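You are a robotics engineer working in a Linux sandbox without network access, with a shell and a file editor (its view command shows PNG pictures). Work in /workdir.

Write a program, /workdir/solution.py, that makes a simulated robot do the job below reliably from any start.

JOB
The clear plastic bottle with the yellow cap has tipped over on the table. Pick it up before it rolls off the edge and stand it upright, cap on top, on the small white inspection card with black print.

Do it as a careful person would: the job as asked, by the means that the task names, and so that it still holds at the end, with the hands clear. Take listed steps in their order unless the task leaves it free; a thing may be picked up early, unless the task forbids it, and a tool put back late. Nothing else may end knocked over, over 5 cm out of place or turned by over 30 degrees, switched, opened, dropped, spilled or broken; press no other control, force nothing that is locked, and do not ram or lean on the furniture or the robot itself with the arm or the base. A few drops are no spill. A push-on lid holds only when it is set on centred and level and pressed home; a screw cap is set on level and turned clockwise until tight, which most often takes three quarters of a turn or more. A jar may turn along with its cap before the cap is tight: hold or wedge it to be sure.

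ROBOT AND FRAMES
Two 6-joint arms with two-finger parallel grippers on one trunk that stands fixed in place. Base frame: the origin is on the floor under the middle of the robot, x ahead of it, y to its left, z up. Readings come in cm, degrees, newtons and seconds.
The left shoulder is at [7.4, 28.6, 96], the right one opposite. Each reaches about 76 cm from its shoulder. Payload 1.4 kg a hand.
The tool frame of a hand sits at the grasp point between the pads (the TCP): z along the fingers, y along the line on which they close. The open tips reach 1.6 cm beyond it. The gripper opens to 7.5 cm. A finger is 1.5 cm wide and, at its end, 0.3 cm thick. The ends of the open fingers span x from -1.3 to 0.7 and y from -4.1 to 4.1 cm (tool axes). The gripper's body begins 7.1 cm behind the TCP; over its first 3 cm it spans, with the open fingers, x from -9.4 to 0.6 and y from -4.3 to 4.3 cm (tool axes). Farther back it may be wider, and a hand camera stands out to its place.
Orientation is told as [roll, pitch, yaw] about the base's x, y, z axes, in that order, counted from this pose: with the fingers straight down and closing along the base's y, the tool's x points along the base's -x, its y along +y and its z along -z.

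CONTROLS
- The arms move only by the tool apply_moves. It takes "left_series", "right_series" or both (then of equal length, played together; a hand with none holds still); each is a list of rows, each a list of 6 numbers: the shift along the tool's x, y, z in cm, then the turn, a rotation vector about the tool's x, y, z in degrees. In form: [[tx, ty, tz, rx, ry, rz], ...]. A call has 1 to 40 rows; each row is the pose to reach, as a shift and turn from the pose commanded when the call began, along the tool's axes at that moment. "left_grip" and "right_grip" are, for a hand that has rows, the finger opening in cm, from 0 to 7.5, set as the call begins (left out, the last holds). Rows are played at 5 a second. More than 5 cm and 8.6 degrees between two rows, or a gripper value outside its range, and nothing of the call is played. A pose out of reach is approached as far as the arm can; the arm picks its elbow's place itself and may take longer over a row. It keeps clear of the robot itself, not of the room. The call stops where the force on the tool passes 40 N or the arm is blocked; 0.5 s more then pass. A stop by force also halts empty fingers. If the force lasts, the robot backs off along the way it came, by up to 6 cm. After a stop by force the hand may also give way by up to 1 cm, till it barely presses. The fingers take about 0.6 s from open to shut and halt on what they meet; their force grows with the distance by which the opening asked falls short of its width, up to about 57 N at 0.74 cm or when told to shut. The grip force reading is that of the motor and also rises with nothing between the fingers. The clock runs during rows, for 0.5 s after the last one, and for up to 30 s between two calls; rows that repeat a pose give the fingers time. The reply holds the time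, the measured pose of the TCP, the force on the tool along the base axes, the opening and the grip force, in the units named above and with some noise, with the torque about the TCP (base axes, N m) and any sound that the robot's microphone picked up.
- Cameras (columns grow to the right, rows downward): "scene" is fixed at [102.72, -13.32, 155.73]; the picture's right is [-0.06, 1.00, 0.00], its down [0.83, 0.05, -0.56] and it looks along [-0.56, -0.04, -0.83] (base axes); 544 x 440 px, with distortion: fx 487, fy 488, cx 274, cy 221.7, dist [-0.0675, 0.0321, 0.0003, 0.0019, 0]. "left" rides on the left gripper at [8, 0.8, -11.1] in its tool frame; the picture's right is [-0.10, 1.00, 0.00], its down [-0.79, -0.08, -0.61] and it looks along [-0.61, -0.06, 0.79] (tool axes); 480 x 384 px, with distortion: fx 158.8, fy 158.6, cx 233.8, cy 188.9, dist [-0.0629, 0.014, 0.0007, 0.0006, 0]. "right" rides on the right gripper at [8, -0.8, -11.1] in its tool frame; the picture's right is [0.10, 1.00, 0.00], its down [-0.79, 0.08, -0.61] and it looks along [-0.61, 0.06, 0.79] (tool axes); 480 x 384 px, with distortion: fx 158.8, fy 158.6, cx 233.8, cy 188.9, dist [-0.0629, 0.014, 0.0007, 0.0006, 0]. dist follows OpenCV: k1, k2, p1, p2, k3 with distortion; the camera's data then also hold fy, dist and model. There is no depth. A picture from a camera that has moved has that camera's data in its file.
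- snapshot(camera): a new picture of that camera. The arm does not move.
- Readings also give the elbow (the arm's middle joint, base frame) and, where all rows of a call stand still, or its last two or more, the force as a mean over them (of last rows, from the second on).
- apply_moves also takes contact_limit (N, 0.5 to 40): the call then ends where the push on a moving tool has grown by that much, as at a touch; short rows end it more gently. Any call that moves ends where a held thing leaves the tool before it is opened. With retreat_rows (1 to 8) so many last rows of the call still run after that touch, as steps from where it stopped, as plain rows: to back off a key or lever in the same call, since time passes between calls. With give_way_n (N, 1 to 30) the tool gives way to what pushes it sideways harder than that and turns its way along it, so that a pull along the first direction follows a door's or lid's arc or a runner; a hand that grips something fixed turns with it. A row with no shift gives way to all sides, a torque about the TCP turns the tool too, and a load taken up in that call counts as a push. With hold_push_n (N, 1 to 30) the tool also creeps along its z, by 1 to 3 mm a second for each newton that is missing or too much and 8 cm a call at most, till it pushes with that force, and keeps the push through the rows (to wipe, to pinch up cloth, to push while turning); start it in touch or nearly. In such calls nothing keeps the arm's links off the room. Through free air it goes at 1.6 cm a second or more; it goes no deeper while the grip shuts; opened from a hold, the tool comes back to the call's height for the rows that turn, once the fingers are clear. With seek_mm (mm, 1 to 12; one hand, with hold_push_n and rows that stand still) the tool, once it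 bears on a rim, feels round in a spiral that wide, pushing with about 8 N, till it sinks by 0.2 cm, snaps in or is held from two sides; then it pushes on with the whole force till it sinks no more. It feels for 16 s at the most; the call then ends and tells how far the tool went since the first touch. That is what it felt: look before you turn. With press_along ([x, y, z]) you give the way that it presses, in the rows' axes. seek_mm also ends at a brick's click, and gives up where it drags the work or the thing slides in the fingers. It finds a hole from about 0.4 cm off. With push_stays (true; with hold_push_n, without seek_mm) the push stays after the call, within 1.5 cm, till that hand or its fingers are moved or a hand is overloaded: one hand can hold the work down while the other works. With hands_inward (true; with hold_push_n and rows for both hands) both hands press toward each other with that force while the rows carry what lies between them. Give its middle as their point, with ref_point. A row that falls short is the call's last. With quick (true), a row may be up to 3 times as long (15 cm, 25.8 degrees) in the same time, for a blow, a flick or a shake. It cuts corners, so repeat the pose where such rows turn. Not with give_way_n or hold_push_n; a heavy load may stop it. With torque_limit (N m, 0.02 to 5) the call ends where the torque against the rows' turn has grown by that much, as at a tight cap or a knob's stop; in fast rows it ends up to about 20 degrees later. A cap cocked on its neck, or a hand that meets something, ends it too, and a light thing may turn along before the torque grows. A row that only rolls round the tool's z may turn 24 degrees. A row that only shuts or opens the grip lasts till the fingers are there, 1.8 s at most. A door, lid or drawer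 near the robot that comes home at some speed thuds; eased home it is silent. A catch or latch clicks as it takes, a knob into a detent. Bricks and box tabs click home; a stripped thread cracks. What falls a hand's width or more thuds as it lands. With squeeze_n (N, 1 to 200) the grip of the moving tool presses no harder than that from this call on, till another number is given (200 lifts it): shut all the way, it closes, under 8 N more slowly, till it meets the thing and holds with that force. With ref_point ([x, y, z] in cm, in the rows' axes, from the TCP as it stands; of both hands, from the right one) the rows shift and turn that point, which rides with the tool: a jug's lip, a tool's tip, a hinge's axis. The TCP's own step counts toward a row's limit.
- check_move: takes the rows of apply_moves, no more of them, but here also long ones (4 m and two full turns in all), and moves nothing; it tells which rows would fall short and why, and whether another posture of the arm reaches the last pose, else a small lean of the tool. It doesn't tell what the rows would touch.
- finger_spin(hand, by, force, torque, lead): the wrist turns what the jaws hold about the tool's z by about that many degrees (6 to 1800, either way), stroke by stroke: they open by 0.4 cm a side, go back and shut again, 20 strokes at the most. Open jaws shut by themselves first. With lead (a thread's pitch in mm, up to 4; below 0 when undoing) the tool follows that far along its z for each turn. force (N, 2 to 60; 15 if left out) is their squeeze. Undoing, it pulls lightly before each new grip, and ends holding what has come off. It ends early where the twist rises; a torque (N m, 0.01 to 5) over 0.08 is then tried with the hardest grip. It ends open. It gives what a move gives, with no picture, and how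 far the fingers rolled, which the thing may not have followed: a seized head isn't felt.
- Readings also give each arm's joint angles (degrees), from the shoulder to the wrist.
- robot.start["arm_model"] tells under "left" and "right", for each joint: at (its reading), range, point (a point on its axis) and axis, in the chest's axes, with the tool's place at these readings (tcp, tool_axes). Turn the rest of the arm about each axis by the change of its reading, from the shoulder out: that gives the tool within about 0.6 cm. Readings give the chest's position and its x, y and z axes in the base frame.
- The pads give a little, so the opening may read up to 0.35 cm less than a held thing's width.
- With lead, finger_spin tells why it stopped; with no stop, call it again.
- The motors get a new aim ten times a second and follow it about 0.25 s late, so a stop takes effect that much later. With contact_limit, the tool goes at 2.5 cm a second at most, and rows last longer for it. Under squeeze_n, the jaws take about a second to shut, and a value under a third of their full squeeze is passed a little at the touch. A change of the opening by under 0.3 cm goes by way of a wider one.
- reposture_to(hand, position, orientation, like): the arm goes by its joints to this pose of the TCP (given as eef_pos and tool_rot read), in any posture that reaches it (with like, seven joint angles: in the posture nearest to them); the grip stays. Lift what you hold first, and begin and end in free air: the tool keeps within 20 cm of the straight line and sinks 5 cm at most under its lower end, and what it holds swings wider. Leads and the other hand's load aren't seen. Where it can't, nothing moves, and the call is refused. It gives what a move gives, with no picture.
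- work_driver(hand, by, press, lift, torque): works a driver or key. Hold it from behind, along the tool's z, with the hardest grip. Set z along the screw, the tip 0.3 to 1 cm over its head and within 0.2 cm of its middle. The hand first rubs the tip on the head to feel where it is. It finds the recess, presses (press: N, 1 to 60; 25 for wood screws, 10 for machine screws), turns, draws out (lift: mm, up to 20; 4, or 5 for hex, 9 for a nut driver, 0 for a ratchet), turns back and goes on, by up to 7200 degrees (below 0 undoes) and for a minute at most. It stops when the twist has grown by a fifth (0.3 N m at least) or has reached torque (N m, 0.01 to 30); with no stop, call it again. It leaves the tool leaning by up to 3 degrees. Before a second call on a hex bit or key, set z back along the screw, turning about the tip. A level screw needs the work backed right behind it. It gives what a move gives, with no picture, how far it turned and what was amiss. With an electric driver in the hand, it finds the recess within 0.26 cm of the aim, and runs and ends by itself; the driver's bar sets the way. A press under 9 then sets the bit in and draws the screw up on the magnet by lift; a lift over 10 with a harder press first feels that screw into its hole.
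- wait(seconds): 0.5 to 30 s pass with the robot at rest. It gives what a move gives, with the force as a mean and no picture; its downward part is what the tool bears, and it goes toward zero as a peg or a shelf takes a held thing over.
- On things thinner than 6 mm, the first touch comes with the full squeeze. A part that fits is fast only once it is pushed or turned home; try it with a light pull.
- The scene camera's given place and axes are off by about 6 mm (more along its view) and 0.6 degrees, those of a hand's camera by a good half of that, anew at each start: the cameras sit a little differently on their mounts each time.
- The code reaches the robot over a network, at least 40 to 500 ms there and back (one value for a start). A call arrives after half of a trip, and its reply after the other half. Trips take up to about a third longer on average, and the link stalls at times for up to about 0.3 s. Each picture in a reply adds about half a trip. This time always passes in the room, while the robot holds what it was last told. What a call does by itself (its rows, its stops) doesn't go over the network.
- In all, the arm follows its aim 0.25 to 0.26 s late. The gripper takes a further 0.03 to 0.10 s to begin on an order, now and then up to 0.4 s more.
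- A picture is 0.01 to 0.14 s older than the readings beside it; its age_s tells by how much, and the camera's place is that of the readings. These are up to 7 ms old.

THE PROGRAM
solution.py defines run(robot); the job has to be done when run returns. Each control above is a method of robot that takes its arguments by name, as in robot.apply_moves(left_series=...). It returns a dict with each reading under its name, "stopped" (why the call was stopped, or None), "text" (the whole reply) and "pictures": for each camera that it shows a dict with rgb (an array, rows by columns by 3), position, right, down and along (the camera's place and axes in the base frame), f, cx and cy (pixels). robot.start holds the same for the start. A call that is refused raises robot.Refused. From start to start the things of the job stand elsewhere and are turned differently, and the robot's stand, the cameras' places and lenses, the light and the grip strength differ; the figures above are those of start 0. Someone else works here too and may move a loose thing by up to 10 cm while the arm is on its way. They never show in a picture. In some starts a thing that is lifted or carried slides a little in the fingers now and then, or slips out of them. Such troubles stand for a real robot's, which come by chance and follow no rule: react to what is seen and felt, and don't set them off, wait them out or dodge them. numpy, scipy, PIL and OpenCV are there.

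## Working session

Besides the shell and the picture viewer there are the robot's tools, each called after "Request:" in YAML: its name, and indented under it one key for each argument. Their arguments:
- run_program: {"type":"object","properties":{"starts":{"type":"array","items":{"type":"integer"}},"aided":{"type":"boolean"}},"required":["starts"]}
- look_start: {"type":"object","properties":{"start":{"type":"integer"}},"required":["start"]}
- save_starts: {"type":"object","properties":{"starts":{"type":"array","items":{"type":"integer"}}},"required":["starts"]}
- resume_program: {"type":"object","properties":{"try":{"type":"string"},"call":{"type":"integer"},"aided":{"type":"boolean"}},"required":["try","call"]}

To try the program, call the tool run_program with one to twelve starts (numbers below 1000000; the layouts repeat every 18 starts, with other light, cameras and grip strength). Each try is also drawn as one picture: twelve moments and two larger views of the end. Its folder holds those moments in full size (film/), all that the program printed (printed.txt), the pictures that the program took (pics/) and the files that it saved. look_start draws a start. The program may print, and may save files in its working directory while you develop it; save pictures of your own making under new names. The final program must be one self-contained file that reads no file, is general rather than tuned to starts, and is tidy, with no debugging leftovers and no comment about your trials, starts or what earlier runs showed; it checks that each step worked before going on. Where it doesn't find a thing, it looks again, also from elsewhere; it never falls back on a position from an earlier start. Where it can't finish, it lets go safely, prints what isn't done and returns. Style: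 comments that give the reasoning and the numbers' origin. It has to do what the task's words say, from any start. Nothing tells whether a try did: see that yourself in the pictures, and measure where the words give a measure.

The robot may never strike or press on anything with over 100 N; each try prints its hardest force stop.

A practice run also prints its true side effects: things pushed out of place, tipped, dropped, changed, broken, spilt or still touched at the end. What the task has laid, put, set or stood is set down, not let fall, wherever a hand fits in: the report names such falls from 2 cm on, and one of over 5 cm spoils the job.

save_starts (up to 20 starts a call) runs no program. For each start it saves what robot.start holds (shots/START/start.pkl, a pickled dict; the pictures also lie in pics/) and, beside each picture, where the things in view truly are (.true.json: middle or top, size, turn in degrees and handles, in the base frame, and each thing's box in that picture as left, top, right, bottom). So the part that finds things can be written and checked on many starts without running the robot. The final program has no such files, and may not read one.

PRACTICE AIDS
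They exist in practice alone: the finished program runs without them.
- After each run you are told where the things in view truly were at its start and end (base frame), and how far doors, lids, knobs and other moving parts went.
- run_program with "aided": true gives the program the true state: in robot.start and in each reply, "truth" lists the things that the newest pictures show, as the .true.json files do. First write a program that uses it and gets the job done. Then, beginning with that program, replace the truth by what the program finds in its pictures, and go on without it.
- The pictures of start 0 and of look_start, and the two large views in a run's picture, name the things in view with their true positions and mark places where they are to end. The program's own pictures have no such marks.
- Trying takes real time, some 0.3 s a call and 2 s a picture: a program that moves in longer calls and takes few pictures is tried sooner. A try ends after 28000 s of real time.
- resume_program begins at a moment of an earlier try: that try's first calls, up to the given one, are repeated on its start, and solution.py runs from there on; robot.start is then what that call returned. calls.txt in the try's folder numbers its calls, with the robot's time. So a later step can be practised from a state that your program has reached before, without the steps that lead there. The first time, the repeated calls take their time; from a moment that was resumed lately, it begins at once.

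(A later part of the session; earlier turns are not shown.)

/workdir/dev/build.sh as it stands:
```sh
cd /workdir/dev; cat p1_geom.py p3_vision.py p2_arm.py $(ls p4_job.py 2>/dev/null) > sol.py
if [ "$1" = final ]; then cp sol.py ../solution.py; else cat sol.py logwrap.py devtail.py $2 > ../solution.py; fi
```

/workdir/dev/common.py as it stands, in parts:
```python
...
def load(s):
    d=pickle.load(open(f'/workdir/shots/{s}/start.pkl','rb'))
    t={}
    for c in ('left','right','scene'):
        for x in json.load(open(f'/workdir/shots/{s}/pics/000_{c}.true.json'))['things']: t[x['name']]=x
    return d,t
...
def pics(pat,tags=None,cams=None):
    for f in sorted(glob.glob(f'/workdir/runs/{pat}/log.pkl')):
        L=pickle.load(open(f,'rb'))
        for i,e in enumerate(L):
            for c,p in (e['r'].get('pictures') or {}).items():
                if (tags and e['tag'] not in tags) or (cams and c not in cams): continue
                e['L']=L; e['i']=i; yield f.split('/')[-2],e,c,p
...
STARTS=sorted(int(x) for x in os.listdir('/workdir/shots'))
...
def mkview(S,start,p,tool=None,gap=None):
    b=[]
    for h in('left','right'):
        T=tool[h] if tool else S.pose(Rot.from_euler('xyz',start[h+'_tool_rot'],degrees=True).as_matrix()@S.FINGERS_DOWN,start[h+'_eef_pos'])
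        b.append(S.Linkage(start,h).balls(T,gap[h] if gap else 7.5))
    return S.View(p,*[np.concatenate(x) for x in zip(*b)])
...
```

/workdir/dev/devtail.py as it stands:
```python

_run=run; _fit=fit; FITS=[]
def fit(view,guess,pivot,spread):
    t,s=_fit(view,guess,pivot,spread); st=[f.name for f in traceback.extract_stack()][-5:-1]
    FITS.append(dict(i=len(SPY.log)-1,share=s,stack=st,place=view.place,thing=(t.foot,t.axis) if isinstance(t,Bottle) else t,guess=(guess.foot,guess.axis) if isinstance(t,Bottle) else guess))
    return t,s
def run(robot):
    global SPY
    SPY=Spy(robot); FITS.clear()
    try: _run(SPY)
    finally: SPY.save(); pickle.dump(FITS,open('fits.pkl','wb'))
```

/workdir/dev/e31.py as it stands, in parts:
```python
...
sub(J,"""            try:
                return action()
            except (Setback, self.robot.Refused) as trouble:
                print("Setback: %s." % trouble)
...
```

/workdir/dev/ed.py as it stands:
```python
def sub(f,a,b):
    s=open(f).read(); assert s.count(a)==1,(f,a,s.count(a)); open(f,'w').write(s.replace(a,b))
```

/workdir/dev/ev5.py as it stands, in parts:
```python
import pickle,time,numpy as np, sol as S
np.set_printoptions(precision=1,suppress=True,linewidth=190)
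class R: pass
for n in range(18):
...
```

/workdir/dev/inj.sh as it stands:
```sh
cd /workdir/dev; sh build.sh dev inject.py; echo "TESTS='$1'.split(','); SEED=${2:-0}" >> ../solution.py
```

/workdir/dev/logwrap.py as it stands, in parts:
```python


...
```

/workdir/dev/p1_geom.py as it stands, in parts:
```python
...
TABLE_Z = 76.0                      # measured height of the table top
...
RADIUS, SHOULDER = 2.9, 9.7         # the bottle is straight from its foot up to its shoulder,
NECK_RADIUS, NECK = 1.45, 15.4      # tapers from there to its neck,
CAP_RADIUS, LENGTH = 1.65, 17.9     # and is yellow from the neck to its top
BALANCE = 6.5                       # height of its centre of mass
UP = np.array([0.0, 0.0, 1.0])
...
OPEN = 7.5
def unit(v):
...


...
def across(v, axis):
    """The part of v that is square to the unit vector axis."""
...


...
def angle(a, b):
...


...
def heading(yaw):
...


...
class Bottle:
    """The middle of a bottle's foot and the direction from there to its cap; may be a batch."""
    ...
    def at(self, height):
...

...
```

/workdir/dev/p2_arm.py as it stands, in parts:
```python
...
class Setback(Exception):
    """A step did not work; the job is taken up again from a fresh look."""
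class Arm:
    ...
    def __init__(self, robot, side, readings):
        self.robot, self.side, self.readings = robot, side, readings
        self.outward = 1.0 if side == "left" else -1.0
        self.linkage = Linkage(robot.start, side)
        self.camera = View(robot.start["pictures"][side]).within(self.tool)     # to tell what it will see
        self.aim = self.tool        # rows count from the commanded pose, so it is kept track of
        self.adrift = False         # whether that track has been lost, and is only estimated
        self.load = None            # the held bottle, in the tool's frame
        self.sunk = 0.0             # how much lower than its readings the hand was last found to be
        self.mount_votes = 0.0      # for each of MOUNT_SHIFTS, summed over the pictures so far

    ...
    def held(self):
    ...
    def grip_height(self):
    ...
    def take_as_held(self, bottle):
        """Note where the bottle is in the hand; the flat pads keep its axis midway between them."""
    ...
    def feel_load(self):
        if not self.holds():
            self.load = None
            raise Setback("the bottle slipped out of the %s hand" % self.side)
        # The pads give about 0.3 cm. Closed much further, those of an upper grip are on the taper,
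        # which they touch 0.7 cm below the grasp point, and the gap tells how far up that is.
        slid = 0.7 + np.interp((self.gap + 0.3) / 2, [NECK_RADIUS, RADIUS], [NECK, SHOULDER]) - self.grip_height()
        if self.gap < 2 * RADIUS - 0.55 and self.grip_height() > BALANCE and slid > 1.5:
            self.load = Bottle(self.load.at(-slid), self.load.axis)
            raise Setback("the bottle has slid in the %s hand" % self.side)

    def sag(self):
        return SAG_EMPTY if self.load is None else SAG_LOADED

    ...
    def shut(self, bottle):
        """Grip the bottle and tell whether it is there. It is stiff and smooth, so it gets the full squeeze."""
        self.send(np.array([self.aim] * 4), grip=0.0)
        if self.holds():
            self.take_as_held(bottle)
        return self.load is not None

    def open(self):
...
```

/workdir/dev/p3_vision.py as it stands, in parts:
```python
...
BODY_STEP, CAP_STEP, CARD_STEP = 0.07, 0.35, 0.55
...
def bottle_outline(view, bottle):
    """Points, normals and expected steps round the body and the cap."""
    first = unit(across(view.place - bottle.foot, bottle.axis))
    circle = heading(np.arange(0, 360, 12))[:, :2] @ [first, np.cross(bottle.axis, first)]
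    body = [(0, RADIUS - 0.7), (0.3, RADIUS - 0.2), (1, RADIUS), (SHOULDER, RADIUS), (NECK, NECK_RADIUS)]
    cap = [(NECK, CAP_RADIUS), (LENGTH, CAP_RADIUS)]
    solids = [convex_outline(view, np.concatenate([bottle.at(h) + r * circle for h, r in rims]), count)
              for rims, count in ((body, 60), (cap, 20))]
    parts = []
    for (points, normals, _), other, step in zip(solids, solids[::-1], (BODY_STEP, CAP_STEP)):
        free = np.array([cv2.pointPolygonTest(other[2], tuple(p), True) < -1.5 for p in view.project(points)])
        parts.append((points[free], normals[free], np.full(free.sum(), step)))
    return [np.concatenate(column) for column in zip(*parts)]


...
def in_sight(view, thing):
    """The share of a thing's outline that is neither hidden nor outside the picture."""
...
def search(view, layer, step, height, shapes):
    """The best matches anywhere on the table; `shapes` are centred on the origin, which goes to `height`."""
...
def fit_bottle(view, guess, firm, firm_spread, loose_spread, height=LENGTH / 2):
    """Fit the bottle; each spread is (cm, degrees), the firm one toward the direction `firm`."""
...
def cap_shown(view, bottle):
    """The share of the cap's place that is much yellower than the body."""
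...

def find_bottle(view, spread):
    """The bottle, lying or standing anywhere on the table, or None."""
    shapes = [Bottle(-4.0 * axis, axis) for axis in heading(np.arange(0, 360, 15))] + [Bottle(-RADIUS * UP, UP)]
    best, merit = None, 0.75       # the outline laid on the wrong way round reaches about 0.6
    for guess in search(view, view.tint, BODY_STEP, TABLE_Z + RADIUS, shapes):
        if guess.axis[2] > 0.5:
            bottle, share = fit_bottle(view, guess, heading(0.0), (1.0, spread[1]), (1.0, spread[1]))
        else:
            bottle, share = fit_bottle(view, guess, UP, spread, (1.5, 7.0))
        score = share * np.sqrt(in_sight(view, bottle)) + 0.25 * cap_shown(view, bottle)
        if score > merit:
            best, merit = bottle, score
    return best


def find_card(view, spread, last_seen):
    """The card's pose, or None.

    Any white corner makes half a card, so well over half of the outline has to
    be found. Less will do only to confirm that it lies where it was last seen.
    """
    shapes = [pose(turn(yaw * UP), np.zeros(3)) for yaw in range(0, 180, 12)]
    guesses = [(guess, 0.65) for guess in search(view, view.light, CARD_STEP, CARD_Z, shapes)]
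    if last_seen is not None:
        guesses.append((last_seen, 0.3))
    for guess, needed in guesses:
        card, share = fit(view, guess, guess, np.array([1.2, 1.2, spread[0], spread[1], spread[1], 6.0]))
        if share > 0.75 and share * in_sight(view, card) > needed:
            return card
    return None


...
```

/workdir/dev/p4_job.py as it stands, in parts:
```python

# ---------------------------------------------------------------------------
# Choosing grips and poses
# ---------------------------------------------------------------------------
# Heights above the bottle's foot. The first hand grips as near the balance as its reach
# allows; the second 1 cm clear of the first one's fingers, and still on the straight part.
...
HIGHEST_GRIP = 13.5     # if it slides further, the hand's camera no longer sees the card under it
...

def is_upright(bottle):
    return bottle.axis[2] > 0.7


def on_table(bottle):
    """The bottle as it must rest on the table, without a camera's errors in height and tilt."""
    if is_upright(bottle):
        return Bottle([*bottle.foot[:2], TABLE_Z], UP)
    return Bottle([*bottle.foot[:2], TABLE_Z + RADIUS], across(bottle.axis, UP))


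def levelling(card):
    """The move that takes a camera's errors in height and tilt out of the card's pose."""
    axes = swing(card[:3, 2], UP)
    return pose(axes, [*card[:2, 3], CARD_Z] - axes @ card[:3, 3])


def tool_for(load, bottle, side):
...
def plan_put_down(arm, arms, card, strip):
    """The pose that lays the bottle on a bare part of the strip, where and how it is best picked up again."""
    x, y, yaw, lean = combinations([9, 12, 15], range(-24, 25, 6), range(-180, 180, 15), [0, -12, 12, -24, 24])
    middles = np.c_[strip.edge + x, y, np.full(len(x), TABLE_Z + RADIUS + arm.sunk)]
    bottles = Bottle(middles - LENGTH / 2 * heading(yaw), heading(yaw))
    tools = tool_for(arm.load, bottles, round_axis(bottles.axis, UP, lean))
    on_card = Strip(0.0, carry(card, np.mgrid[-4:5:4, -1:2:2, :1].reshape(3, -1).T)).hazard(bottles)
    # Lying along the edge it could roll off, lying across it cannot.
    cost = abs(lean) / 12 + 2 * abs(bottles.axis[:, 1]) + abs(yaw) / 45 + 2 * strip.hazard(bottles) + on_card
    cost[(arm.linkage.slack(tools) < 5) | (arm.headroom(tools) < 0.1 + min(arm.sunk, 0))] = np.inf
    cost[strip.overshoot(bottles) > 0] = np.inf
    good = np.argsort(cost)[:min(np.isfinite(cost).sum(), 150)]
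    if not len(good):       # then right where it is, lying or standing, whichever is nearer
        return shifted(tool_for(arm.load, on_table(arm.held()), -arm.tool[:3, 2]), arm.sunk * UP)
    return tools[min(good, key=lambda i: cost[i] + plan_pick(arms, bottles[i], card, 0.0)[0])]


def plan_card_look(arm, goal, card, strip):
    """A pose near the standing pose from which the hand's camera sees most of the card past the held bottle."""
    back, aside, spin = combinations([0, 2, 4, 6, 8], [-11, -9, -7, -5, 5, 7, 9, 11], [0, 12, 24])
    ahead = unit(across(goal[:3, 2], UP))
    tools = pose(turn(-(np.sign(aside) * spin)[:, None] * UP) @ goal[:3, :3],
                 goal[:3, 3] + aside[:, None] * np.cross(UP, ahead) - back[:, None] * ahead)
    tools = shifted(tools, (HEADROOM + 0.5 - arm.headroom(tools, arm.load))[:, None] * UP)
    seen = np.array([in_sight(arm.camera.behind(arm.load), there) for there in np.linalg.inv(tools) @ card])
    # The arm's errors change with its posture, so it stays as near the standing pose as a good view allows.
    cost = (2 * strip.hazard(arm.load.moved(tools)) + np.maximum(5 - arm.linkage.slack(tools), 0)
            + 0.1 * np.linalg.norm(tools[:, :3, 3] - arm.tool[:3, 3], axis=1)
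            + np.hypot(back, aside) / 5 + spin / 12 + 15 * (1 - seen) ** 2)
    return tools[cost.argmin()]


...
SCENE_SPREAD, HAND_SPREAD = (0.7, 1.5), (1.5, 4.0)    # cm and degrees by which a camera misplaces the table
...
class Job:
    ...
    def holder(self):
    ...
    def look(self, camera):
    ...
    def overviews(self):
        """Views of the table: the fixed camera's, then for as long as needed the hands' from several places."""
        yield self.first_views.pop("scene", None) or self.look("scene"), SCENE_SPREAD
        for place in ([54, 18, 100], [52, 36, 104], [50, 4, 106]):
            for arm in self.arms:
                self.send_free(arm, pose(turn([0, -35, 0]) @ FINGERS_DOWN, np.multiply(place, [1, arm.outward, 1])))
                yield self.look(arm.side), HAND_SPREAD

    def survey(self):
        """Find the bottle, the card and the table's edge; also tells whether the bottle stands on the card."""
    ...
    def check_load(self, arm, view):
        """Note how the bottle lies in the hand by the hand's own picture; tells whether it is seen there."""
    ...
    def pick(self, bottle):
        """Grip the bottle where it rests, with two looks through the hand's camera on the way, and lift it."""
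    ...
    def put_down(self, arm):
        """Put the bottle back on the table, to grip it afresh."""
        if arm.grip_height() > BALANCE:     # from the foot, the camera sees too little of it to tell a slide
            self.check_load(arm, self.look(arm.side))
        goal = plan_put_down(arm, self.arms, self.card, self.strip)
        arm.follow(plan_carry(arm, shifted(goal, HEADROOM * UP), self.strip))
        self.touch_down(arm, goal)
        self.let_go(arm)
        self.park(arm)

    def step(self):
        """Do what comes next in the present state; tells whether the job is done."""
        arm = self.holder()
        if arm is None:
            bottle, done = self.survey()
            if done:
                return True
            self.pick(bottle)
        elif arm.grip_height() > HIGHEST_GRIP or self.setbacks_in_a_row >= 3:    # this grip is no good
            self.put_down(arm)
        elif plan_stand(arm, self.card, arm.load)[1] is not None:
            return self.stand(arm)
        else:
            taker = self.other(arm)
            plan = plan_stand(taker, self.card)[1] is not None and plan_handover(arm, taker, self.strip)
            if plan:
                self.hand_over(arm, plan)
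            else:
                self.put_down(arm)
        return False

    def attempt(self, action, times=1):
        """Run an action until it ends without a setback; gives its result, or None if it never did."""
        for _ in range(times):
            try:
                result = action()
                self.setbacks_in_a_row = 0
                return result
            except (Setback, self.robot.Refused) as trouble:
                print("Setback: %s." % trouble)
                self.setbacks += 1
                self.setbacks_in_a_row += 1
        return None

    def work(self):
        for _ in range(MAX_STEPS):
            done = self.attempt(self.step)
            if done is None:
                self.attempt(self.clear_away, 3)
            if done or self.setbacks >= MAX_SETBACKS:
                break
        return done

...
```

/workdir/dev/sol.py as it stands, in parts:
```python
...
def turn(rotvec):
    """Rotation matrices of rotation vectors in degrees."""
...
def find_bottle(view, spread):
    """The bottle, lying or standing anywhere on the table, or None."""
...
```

```bash
cd /workdir/dev && cat > e34.py <<'EOF'
from ed import sub
J='p4_job.py'; V='p3_vision.py'; A='p2_arm.py'; G='p1_geom.py'
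s=open(A).read()
a=s.index('        # The pads give about 0.3 cm. Closed'); b=s.index('    def sag(self)')
s=s[:a]+'''        # The gap is steady to 0.1 cm unless the bottle slides; on its taper, 0.6 cm mean a slide of over 1 cm.
        height = self.grip_height()
        if height > BALANCE and self.load_gap - self.gap > (0.12 if height < SHOULDER else 0.6):
            self.load_gap = self.gap
            if self.gap < 2 * RADIUS - 0.55:    # the pads give 0.3 cm and touch the taper 0.7 cm below the grasp point
                higher = 0.7 + np.interp((self.gap + 0.3) / 2, [NECK_RADIUS, RADIUS], [NECK, SHOULDER])
                self.load = Bottle(self.load.at(height - higher), self.load.axis)
            raise Setback("the bottle has slid in the %s hand" % self.side)

'''+s[b:]
open(A,'w').write(s)
sub(A,"""        self.sunk = 0.0   ""","""        self.load_gap = OPEN        # the fingers' gap round it, as last noted
        self.sunk = 0.0   """)
sub(A,"""            self.take_as_held(bottle)
        return""","""            self.take_as_held(bottle)
            self.load_gap = self.gap
        return""")
sub(J,"""        if arm.grip_height() > BALANCE:     # from the foot, the camera sees too little of it to tell a slide
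            self.check_load(arm, self.look(arm.side))
        goal = plan_put_down""","""        goal = plan_put_down""")
sub(J,"""        arm = self.holder()
        if arm is None:
            bottle, done = self.survey()
            if done:
                return True
            self.pick(bottle)
        elif arm.grip_height() > HIGHEST_GRIP""","""        arm = self.holder()
        if arm is None:
            bottle, done = self.survey()
            if not done:
                self.pick(bottle)
            return done
        if self.setbacks_in_a_row and arm.grip_height() > BALANCE:      # from the foot, a slide does not show
            self.check_load(arm, self.look(arm.side))
        if arm.grip_height() > HIGHEST_GRIP""")
sub(J,"""                result = action()
                self.setbacks_in_a_row = 0
                return result
""","""                return action()
""")
sub(J,"""                self.setbacks += 1
                self.setbacks_in_a_row += 1
""","""                self.setbacks += 1
""")
sub(J,"""            done = self.attempt(self.step)
""","""            done = self.attempt(self.step)
            self.setbacks_in_a_row = self.setbacks_in_a_row + 1 if done is None else 0
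""")
sub(J,"""        yield self.first_views.pop("scene", None) or self.look("scene"), SCENE_SPREAD
""","""        if self.setbacks_in_a_row % 4 != 3:     # after so many setbacks, it may be the fixed camera that misleads
            yield self.first_views.pop("scene", None) or self.look("scene"), SCENE_SPREAD
""")
# tilted rest
sub(G,"""BALANCE = 6.5 ""","""FLAT, BEVEL = 2.2, 26.0             # radius of the flat of its foot; tilt (degrees) at which it rests on the rim
BALANCE = 6.5 """)
sub(V,"body = [(0, RADIUS - 0.7),","body = [(0, FLAT),")
sub(V,'''    """The bottle, lying or standing anywhere on the table, or None."""
    shapes = [Bottle(-4.0 * axis, axis) for axis in heading(np.arange(0, 360, 15))] + [Bottle(-RADIUS * UP, UP)]
''','''    """The bottle anywhere on the table, or None. It may lie, stand, or lean on the rim of its foot."""
    leaning = unit(UP + np.tan(np.radians(BEVEL)) * heading(np.arange(0, 360, 45)))
    shapes = ([Bottle(-4.0 * axis, axis) for axis in heading(np.arange(0, 360, 15))]
              + [Bottle(-RADIUS * UP, UP)] + [Bottle(-2.1 * axis, axis) for axis in leaning])
''')
sub(V,'''        if guess.axis[2] > 0.5:
            bottle, share = fit_bottle(view, guess, heading(0.0), (1.0, spread[1]), (1.0, spread[1]))
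        else:
            bottle, share = fit_bottle(view, guess, UP, spread, (1.5, 7.0))
''','''        if is_upright(guess):
            loose = 1.0, spread[1] + angle(guess.axis, UP) / 6
            bottle, share = fit_bottle(view, guess, heading(0.0), loose, loose)
        else:
            bottle, share = fit_bottle(view, guess, UP, spread, (1.5, 7.0))
''')
sub(J,'''def is_upright(bottle):
    return bottle.axis[2] > 0.7


def on_table(bottle):
    """The bottle as it must rest on the table, without a camera's errors in height and tilt."""
    if is_upright(bottle):
        return Bottle([*bottle.foot[:2], TABLE_Z], UP)
    return Bottle([*bottle.foot[:2], TABLE_Z + RADIUS], across(bottle.axis, UP))


''','')
sub(G,'''

# ---------------------------------------------------------------------------
# Reach and room''','''

def is_upright(bottle):
    return bottle.axis[2] > 0.7


def on_table(bottle, may_lean=True):
    """The bottle as it must rest on the table, without a camera's errors in height and tilt."""
    if not is_upright(bottle):
        return Bottle([*bottle.foot[:2], TABLE_Z + RADIUS], across(bottle.axis, UP))
    if may_lean and angle(bottle.axis, UP) > BEVEL / 2:
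        return Bottle([*bottle.foot[:2], TABLE_Z + FLAT * np.sin(np.radians(BEVEL))], bottle.axis)
    return Bottle([*bottle.foot[:2], TABLE_Z], UP)


# ---------------------------------------------------------------------------
# Reach and room''')
sub(J,"on_table(arm.held()), -arm","on_table(arm.held(), may_lean=False), -arm")
EOF
python e34.py; sh build.sh; ls *.py; sed -n 1,40p common.py
```

```text
aided1.py
aided2.py
cal.py
cl.py
common.py
cov.py
devtail.py
e30.py
e31.py
e32.py
e33.py
e34.py
ed.py
ev1.py
ev2.py
ev3.py
ev4.py
ev5.py
fr.py
fr2.py
ft.py
fv.py
gf.py
gp.py
hist.py
hs.py
inject.py
jt.py
kin.py
lag.py
logwrap.py
osc.py
p1_geom.py
p2_arm.py
p3_vision.py
p4_job.py
probe_base.py
sheet.py
sl.py
sol.py
st.py
t1.py
tl.py
tx.py
import pickle, json, numpy as np, cv2
from scipy.spatial.transform import Rotation as Rot
def load(s):
    d=pickle.load(open(f'/workdir/shots/{s}/start.pkl','rb'))
    t={}
    for c in ('left','right','scene'):
        for x in json.load(open(f'/workdir/shots/{s}/pics/000_{c}.true.json'))['things']: t[x['name']]=x
    return d,t
def proj(p,P):
    P=np.asarray(P,float)
    R=np.array([p['right'],p['down'],p['along']]); q=(P-p['position'])@R.T
    x=q[...,0]/q[...,2]; y=q[...,1]/q[...,2]; k1,k2,p1,p2,k3=p['dist']; r=x*x+y*y
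    g=1+k1*r+k2*r*r+k3*r**3
    return np.stack([p['f']*(x*g+2*p1*x*y+p2*(r+2*x*x))+p['cx'],p['fy']*(y*g+p1*(r+2*y*y)+2*p2*x*y)+p['cy']],-1)
def ortho(p,z=76,x0=40,x1=115,y0=-55,y1=55,k=4):
    X,Y=np.meshgrid(np.arange(x1,x0,-1/k),np.arange(y1,y0,-1/k),indexing='ij')
    uv=proj(p,np.stack([X,Y,X*0+z],-1)).astype(np.float32)
    return cv2.remap(p['rgb'],uv[...,0],uv[...,1],cv2.INTER_LINEAR)
import glob
def pics(pat,tags=None,cams=None):
    for f in sorted(glob.glob(f'/workdir/runs/{pat}/log.pkl')):
        L=pickle.load(open(f,'rb'))
        for i,e in enumerate(L):
            for c,p in (e['r'].get('pictures') or {}).items():
                if (tags and e['tag'] not in tags) or (cams and c not in cams): continue
                e['L']=L; e['i']=i; yield f.split('/')[-2],e,c,p
def tile(ims,cols,out='/workdir/pics/a.png'):
    ims=list(ims)
    while len(ims)%cols: ims.append(ims[0]*0)
    cv2.imwrite(out,np.vstack([np.hstack(ims[i:i+cols]) for i in range(0,len(ims),cols)])[...,::-1])
import os
STARTS=sorted(int(x) for x in os.listdir('/workdir/shots'))
np.set_printoptions(precision=1,suppress=True,linewidth=170)
def mkview(S,start,p,tool=None,gap=None):
    b=[]
    for h in('left','right'):
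        T=tool[h] if tool else S.pose(Rot.from_euler('xyz',start[h+'_tool_rot'],degrees=True).as_matrix()@S.FINGERS_DOWN,start[h+'_eef_pos'])
        b.append(S.Linkage(start,h).balls(T,gap[h] if gap else 7.5))
    return S.View(p,*[np.concatenate(x) for x in zip(*b)])
def draw(S,v,things,k=2,size=150,flip=True,text='',centre=None):
```

```bash
cd /workdir/dev && cat > ev6.py <<'EOF'
from common import *
import sol as S, time
from multiprocessing import Pool
items=[]
for s in STARTS:
    d,t=load(s); items.append((f'shot{s}',d,d['pictures']['scene'],None,None,t,'scene'))
for run,e,c,p in pics('01[0-9]_*'):
    if e['i'] and ('survey' in e['stack'] or 'still_stands' in e['stack']) and 'cleaner bottle' in e['truth']:
        items.append((f"{run}:{e['i']}",{k:v for k,v in e['L'][0]['r'].items() if k!='pictures'},p,e['tool'],e['gap'],e['truth'],c))
def f(it):
    name,st,p,tool,gap,t,c=it; v=mkview(S,st,p,tool,gap); t0=time.process_time(); b=S.find_bottle(v,S.SCENE_SPREAD if c=='scene' else S.HAND_SPREAD); dt=time.process_time()-t0
    T=t['cleaner bottle']
    if b is None: return name,c,None,None,T.get('tilt'),dt
    b=S.on_table(b)
    return name,c,np.linalg.norm(b.at(9.0)-T['centre']),S.angle(b.axis,S.UP),T.get('tilt'),dt
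with Pool(8) as P: R=P.map(f,items)
print(len(R),'mean t',np.mean([r[-1] for r in R]), 'err pct',np.percentile([r[2] for r in R if r[2] is not None],[50,90,100]))
for r in R:
    if r[2] is None or r[2]>2.6 or abs(r[3]-(r[4] or 0))>8 or 10<(r[4] or 0)<80: print(r)
EOF
nproc; python ev6.py
```

```text
2
164 mean t 0.8006440726463414 err pct [1.1 1.9 4.4]
('shot88', 'scene', None, None, 91, 0.6245512679999994)
('012_start51:13', 'scene', None, None, 90, 1.2251387530000004)
('014_start3:58', 'scene', np.float64(0.6703370972531727), np.float64(16.796187638353974), 0, 0.45118900900000014)
('017_start15:61', 'scene', np.float64(4.3579443443836965), np.float64(28.466846018047804), 0, 0.843056344999999)
('018_start0:35', 'scene', None, None, 90, 0.7674076310000011)
('018_start10:19', 'scene', None, None, 91, 0.16402819999999885)
('018_start14:29', 'scene', np.float64(1.4321299215117926), np.float64(25.72608791309604), 26, 0.7814201109999992)
('018_start14:35', 'scene', np.float64(1.4340214072429236), np.float64(25.723456297978473), 26, 0.8703260489999991)
('018_start14:40', 'scene', np.float64(1.439680585729027), np.float64(25.722235998226214), 26, 0.8678444639999991)
('018_start14:45', 'scene', np.float64(1.430668679892577), np.float64(25.725184875056655), 26, 0.7810052569999986)
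('018_start14:50', 'scene', np.float64(1.4304952904578248), np.float64(25.73323961924893), 26, 0.825460197)
('018_start14:55', 'scene', np.float64(1.4191959440824373), np.float64(25.70141904694243), 26, 0.800331293000001)
('018_start14:60', 'scene', np.float64(1.8319737828738978), np.float64(25.558610641232807), 26, 0.7548732499999993)
('018_start14:65', 'scene', np.float64(1.836627889429141), np.float64(25.565420934515515), 26, 0.7527330789999986)
('018_start14:70', 'scene', np.float64(1.4310051585975554), np.float64(25.722245685865538), 26, 0.7475515990000012)
```

```bash
cd /workdir/dev && cat > e35.py <<'EOF'
V='p3_vision.py'
s=open(V).read()
a=s.index('def find_bottle'); b=s.index('def find_card')
s=s[:a]+'''def find_bottle(view, spread):
    """The bottle anywhere on the table, or None. It may lie or stand or, rarely, lean on the rim of its foot."""
    usual = [Bottle(-4.0 * axis, axis) for axis in heading(np.arange(0, 360, 15))] + [Bottle(-RADIUS * UP, UP)]
    leaning = [Bottle(-2.1 * axis, axis) for axis in turn(BEVEL * heading(np.arange(0, 360, 45))) @ UP]
    best, merit = None, 0.75       # the outline laid on the wrong way round reaches about 0.6
    for shapes, doubt in ((usual, 0.0), (leaning, 0.12)):
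        for guess in search(view, view.tint, BODY_STEP, TABLE_Z + RADIUS, shapes):
            if is_upright(guess):
                loose = 1.0, spread[1] + angle(guess.axis, UP) / 6
                bottle, share = fit_bottle(view, guess, heading(0.0), loose, loose)
            else:
                bottle, share = fit_bottle(view, guess, UP, spread, (1.5, 7.0))
            score = share * np.sqrt(in_sight(view, bottle)) + 0.25 * cap_shown(view, bottle) - doubt
            if score > merit:
                best, merit = bottle, score
    return best


'''+s[b:]
open(V,'w').write(s)
EOF
python e35.py; sh build.sh; python ev6.py
```

```text
164 mean t 1.4096720013963413 err pct [1.1 1.8 2.4]
('shot88', 'scene', None, None, 91, 1.2425781390000008)
('018_start10:19', 'scene', None, None, 91, 0.2490446629999994)
('018_start14:29', 'scene', np.float64(1.432128609540502), np.float64(25.726088595509935), 26, 1.400721168999997)
('018_start14:35', 'scene', np.float64(1.4340211196793913), np.float64(25.72345619028661), 26, 1.5182589310000019)
('018_start14:40', 'scene', np.float64(1.439679624484804), np.float64(25.72223630550605), 26, 1.5424080859999982)
('018_start14:45', 'scene', np.float64(1.430884566346318), np.float64(25.725032325419583), 26, 1.467138662)
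('018_start14:50', 'scene', np.float64(1.430495753260758), np.float64(25.73323951040421), 26, 1.4901606449999996)
('018_start14:55', 'scene', np.float64(1.4191992707777283), np.float64(25.701418052798132), 26, 1.43378315)
('018_start14:60', 'scene', np.float64(1.8319738098829692), np.float64(25.558610822368053), 26, 1.4779215989999983)
('018_start14:65', 'scene', np.float64(1.8366276988307866), np.float64(25.565420892689787), 26, 1.4915136590000024)
('018_start14:70', 'scene', np.float64(1.4310051320499066), np.float64(25.722245650255854), 26, 1.3917631729999975)
```

```bash
cd /workdir/dev && cat > e36.py <<'EOF'
from ed import sub
V='p3_vision.py'; J='p4_job.py'
sub(V,"""                best, merit = bottle, score
    return best
""","""                best, merit = bottle, score
        if merit > 1.0:
            break
    return best
""")
sub(J,"""            + 0.1 * np.linalg.norm(tools[:, :3, 3] - arm.tool[:3, 3], axis=1)
            + np.hypot(back, aside) / 5 + spin / 12 + 15 * (1 - seen) ** 2)""","""            + 15 * (1 - seen) ** 2 + np.hypot(back, aside) / 4 + spin / 12
            + np.linalg.norm(tools[:, :3, 3] - arm.tool[:3, 3], axis=1) / 5)""")
sub(J,"""    # The arm's errors change with its posture, so it stays as near the standing pose as a good view allows.
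""","""    # The arm's errors change with its posture, so it stays as near the standing pose as a good view allows;
    # and on the side that it comes from, so that a bottle that has slid unnoticed is not dragged over the card.
""")
EOF
python e36.py; sh build.sh; python ev5.py; python ev6.py | head -5; sh inj.sh right,right,card,bottle,put 3
```

```text
0 [ 64.5 -28.6] 57.1 b0 a+5 d 0 seen 0.69/0.83 hz 0.0 | b-0 a+11 d22 seen 0.69/0.45 hz 0.0 | b-0 a+11 d22 seen 0.48/0.20 hz 0.0 0.03
1 [67.9  1.7] 57.3 b4 a-7 d 0 seen 0.84/0.44 hz 0.0 | b6 a-9 d 0 seen 0.86/0.22 hz 0.0 | b8 a-11 d 0 seen 0.75/0.06 hz 0.0 0.03
2 [ 74.7 -19. ] 58.3 b6 a+9 d 0 seen 0.97/0.42 hz 0.0 | b8 a+7 d 0 seen 0.69/0.22 hz 0.0 | b6 a+9 d 0 seen 0.48/0.05 hz 0.0 0.03
3 [ 59.1 -16. ] 52.7 b-0 a-5 d11 seen 0.91/0.84 hz 0.0 | b2 a-9 d11 seen 0.75/0.44 hz 0.0 | b2 a-11 d 0 seen 0.50/0.19 hz 0.0 0.04
4 [ 73.3 -11.2] 58.4 b2 a+9 d 0 seen 0.66/0.41 hz 0.0 | b2 a+9 d 0 seen 0.52/0.22 hz 0.0 | b8 a-11 d 0 seen 0.75/0.05 hz 0.0 0.03
5 [ 63.9 -23.5] 50.3 b4 a+9 d 0 seen 0.92/0.69 hz 0.0 | b2 a+11 d11 seen 0.67/0.39 hz 0.0 | b8 a-11 d 0 seen 0.83/0.19 hz 0.0 0.03
6 [ 60.5 -20.1] 51.4 b0 a+5 d 0 seen 0.61/0.50 hz 0.5 | b4 a-11 d 0 seen 0.70/0.27 hz 0.0 | b4 a-11 d 0 seen 0.59/0.09 hz 0.0 0.03
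7 [ 72.6 -16.3] 56.2 b4 a+7 d 0 seen 0.97/0.66 hz 0.0 | b6 a+11 d 0 seen 0.81/0.34 hz 0.0 | b8 a+11 d 0 seen 0.72/0.19 hz 0.1 0.04
8 [ 64.1 -25.7] 57.2 b0 a+7 d 0 seen 0.58/0.42 hz 0.0 | b0 a+9 d 0 seen 0.44/0.25 hz 0.2 | b-0 a+11 d11 seen 0.38/0.09 hz 0.3 0.03
9 [ 72.5 -14.6] 60.4 b2 a+9 d 0 seen 0.66/0.44 hz 0.0 | b2 a+9 d 0 seen 0.52/0.22 hz 0.0 | b8 a-11 d 0 seen 0.75/0.05 hz 0.0 0.03
10 [ 64.  -18.8] 57.4 b0 a+5 d 0 seen 0.61/0.52 hz 0.7 | b2 a-11 d 0 seen 0.64/0.30 hz 0.0 | b2 a-11 d 0 seen 0.52/0.11 hz 0.0 0.03
11 [73.9 -5.6] 55.7 b4 a+7 d 0 seen 0.91/0.56 hz 0.0 | b6 a+9 d 0 seen 0.77/0.30 hz 0.0 | b8 a+9 d 0 seen 0.64/0.16 hz 0.0 0.03
12 [ 72.1 -13.5] 56.0 b4 a+7 d 0 seen 0.69/0.44 hz 0.0 | b4 a+9 d 0 seen 0.61/0.23 hz 0.3 | b8 a-11 d 0 seen 0.86/0.08 hz 0.0 0.03
13 [ 75.5 -22.9] 57.7 b6 a+9 d 0 seen 1.00/0.42 hz 0.0 | b8 a+9 d 0 seen 0.83/0.22 hz 0.0 | b8 a+11 d 0 seen 0.62/0.08 hz 0.0 0.03
14 [ 68.5 -11. ] 55.4 b4 a+9 d 0 seen 0.73/0.41 hz 0.0 | b6 a-9 d 0 seen 0.88/0.25 hz 0.0 | b8 a-11 d 0 seen 0.83/0.08 hz 0.0 0.03
15 [ 69.8 -15. ] 56.7 b2 a+5 d 0 seen 0.89/0.86 hz 0.0 | b4 a-5 d 0 seen 0.67/0.44 hz 0.0 | b6 a-11 d 0 seen 0.78/0.20 hz 0.0 0.03
16 [59.6  7. ] 52.5 b2 a-9 d 0 seen 0.97/0.80 hz 0.0 | b4 a-11 d 0 seen 0.94/0.44 hz 0.0 | b8 a-11 d 0 seen 0.72/0.20 hz 0.0 0.04
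17 [70.7 -6.8] 56.3 b2 a+5 d 0 seen 0.81/0.64 hz 0.0 | b4 a+9 d 0 seen 0.66/0.34 hz 0.0 | b8 a-11 d 0 seen 0.75/0.14 hz 0.0 0.03
164 mean t 0.9176144276463415 err pct [1.1 1.8 2.4]
('shot88', 'scene', None, None, 91, 1.1960340549999984)
('018_start10:19', 'scene', None, None, 91, 0.22169872499999954)
('018_start14:29', 'scene', np.float64(1.432128609540502), np.float64(25.726088595509935), 26, 1.482962057)
('018_start14:35', 'scene', np.float64(1.4340211196793913), np.float64(25.72345619028661), 26, 1.586430055000001)
```

Request:
run_program:
  starts: [14,3,0,5,7,20,21,22,24,25,26,28]
  aided: true

```text
start 14: the program ran to its end; ended at 135 s after 81 calls; force stops 0; side effects: none; picture: runs/019_start14/film.png
truly, at the start (base frame, cm): cleaner bottle middle [72.7, 11.9, 78.8], turned -90.0 degrees; inspection card middle [70.1, -11.4, 76.1], turned 32.0 degrees; pen middle [61.5, 12.7, 76.4], turned -90.0 degrees
truly, at the end (base frame, cm): cleaner bottle middle [69.7, -11.6, 85.0], turned -149.0 degrees; inspection card middle [70.0, -11.5, 76.1], turned 32.0 degrees; pen middle [61.5, 12.7, 76.4], turned -90.0 degrees; bottle cap middle [69.7, -11.6, 93.2], turned -149.0 degrees
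TEST right 0.38
Setback: the bottle slipped out of the left hand.
Setback: the bottle slipped out of the left hand.
Setback: the right arm fell short.
The bottle stands on the card.

start 3: the program ran to its end; ended at 79 s after 44 calls; force stops 0; side effects: none; picture: runs/019_start3/film.png
truly, at the start (base frame, cm): cleaner bottle middle [67.8, 18.5, 78.8], turned -90.0 degrees; inspection card middle [58.3, -15.7, 76.1], turned 118.0 degrees; pen middle [56.5, 19.3, 76.4], turned -90.0 degrees
truly, at the end (base frame, cm): cleaner bottle middle [60.0, -16.0, 85.0], turned -152.0 degrees; inspection card middle [58.1, -15.8, 76.1], turned 118.0 degrees; bottle cap middle [60.0, -16.0, 93.2], turned -152.0 degrees; pen middle [56.5, 19.3, 76.4], turned -90.0 degrees
TEST right 0.42
Setback: the bottle has slid in the right hand.
The bottle stands on the card.

start 0: the program ran to its end; ended at 108 s after 62 calls; force stops 0; side effects: none; picture: runs/019_start0/film.png
truly, at the start (base frame, cm): cleaner bottle middle [72.8, -6.0, 78.8], turned -90.0 degrees; inspection card middle [63.9, -28.1, 76.1], turned 117.0 degrees; pen middle [61.5, -5.3, 76.4], turned -90.0 degrees
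truly, at the end (base frame, cm): cleaner bottle middle [64.2, -28.1, 85.0], turned -151.0 degrees; inspection card middle [63.5, -28.1, 76.1], turned 117.0 degrees; bottle cap middle [64.2, -28.1, 93.2], turned -151.0 degrees; pen middle [61.5, -5.3, 76.4], turned -90.0 degrees
TEST put 0.46
The bottle stands on the card.

start 5: the program ran to its end; ended at 105 s after 63 calls; force stops 0; side effects: none; picture: runs/019_start5/film.png
truly, at the start (base frame, cm): cleaner bottle middle [67.7, -6.3, 78.8], turned -90.0 degrees; inspection card middle [65.3, -25.1, 76.1], turned -110.0 degrees; pen middle [56.5, -5.6, 76.4], turned -90.0 degrees
truly, at the end (base frame, cm): cleaner bottle middle [65.5, -25.1, 85.0], turned -153.0 degrees; inspection card middle [65.2, -25.1, 76.1], turned -110.0 degrees; bottle cap middle [65.5, -25.1, 93.2], turned -153.0 degrees; pen middle [56.5, -5.6, 76.4], turned -90.0 degrees
TEST put 0.37
The bottle stands on the card.

start 7: the program ran to its end; ended at 72 s after 43 calls; force stops 0; side effects: none; picture: runs/019_start7/film.png
truly, at the start (base frame, cm): cleaner bottle middle [72.8, 3.9, 78.8], turned -90.0 degrees; inspection card middle [73.0, -16.4, 76.1], turned 148.0 degrees; pen middle [61.5, 4.6, 76.4], turned -90.0 degrees
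truly, at the end (base frame, cm): cleaner bottle middle [73.4, -16.4, 85.0], turned -143.0 degrees; inspection card middle [72.9, -16.4, 76.1], turned 148.0 degrees; bottle cap middle [73.4, -16.4, 93.2], turned -143.0 degrees
TEST bottle [5.4 0.1]
The bottle stands on the card.

start 20: the program ran to its end; ended at 107 s after 59 calls; force stops 0; side effects: none; picture: runs/019_start20/film.png
truly, at the start (base frame, cm): cleaner bottle middle [72.8, -1.4, 78.8], turned -90.0 degrees; inspection card middle [73.9, -17.5, 76.1], turned -165.0 degrees; pen middle [61.5, -0.7, 76.4], turned -90.0 degrees
truly, at the end (base frame, cm): cleaner bottle middle [74.2, -17.5, 85.0], turned -150.0 degrees; inspection card middle [73.8, -17.5, 76.1], turned -165.0 degrees; bottle cap middle [74.2, -17.5, 93.2], turned -150.0 degrees
TEST put 0.36
The bottle stands on the card.

start 21: the program ran to its end; ended at 89 s after 50 calls; force stops 0; side effects: none; picture: runs/019_start21/film.png
truly, at the start (base frame, cm): cleaner bottle middle [67.8, 18.5, 78.8], turned -90.0 degrees; inspection card middle [58.3, -15.7, 76.1], turned 118.0 degrees; pen middle [56.5, 19.3, 76.4], turned -90.0 degrees
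truly, at the end (base frame, cm): cleaner bottle middle [58.6, -15.6, 85.0], turned -144.0 degrees; inspection card middle [58.3, -15.7, 76.1], turned 118.0 degrees; bottle cap middle [58.6, -15.6, 93.2], turned -144.0 degrees; pen middle [56.5, 19.3, 76.4], turned -90.0 degrees
TEST card [-8.2  5.6]
Setback: the card is no longer where it was seen.
Setback: the card is no longer where it was seen.
The bottle stands on the card.

start 22: the program ran to its end; ended at 76 s after 51 calls; force stops 0; side effects: none; picture: runs/019_start22/film.png
truly, at the start (base frame, cm): cleaner bottle middle [72.8, 0.9, 78.8], turned -90.0 degrees; inspection card middle [71.7, -10.3, 76.1], turned 20.0 degrees; pen middle [61.5, 1.6, 76.4], turned -90.0 degrees
truly, at the end (base frame, cm): cleaner bottle middle [71.8, -10.2, 85.0], turned -129.0 degrees; inspection card middle [71.7, -10.3, 76.1], turned 20.0 degrees; bottle cap middle [71.8, -10.2, 93.2], turned -129.0 degrees
TEST card [-2.3 -9.2]
Setback: the card is no longer where it was seen.
The bottle stands on the card.

start 24: the program ran to its end; ended at 91 s after 55 calls; force stops 0; side effects: none; picture: runs/019_start24/film.png
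truly, at the start (base frame, cm): cleaner bottle middle [67.7, -6.4, 78.8], turned -90.0 degrees; inspection card middle [61.1, -20.5, 76.1], turned 174.0 degrees; pen middle [56.5, -5.7, 76.4], turned -90.0 degrees
truly, at the end (base frame, cm): cleaner bottle middle [61.5, -20.5, 85.0], turned -150.0 degrees; inspection card middle [60.8, -20.6, 76.1], turned 174.0 degrees; bottle cap middle [61.5, -20.5, 93.2], turned -150.0 degrees; pen middle [56.5, -5.7, 76.4], turned -90.0 degrees
TEST bottle [-2.6  3.8]
Setback: the bottle has slid in the right hand.
The bottle stands on the card.

start 25: the program ran to its end; ended at 103 s after 62 calls; force stops 0; side effects: none; picture: runs/019_start25/film.png
truly, at the start (base frame, cm): cleaner bottle middle [72.8, 3.9, 78.8], turned -90.0 degrees; inspection card middle [73.0, -16.4, 76.1], turned 148.0 degrees; pen middle [61.5, 4.6, 76.4], turned -90.0 degrees
truly, at the end (base frame, cm): cleaner bottle middle [73.3, -16.3, 85.0], turned -141.0 degrees; inspection card middle [72.9, -16.4, 76.1], turned 148.0 degrees; bottle cap middle [73.3, -16.3, 93.2], turned -141.0 degrees; pen middle [61.5, 4.6, 76.4], turned -90.0 degrees
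TEST put 0.69
The bottle stands on the card.

start 26: the program ran to its end; ended at 80 s after 49 calls; force stops 0; side effects: none; picture: runs/019_start26/film.png
truly, at the start (base frame, cm): cleaner bottle middle [72.8, 6.7, 78.8], turned -90.0 degrees; inspection card middle [64.0, -24.5, 76.1], turned -160.0 degrees; pen middle [61.5, 7.4, 76.4], turned -90.0 degrees
truly, at the end (base frame, cm): cleaner bottle middle [64.5, -24.5, 85.0], turned -132.0 degrees; inspection card middle [64.1, -24.4, 76.1], turned -160.0 degrees; bottle cap middle [64.5, -24.5, 93.2], turned -132.0 degrees; pen middle [61.5, 7.4, 76.4], turned -90.0 degrees
TEST card [7.  3.3]
Setback: the card is no longer where it was seen.
The bottle stands on the card.

start 28: the program ran to its end; ended at 94 s after 44 calls; force stops 0; side effects: none; picture: runs/019_start28/film.png
truly, at the start (base frame, cm): cleaner bottle middle [72.7, 13.1, 78.8], turned -90.0 degrees; inspection card middle [63.2, -19.4, 76.1], turned 165.0 degrees; pen middle [61.5, 13.8, 76.4], turned -90.0 degrees
truly, at the end (base frame, cm): cleaner bottle middle [63.3, -19.5, 85.0], turned -149.0 degrees; inspection card middle [63.2, -19.3, 76.1], turned 165.0 degrees; bottle cap middle [63.3, -19.5, 93.2], turned -149.0 degrees; pen middle [61.5, 13.8, 76.4], turned -90.0 degrees
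TEST bottle [5.9 4.2]
The bottle stands on the card.
```

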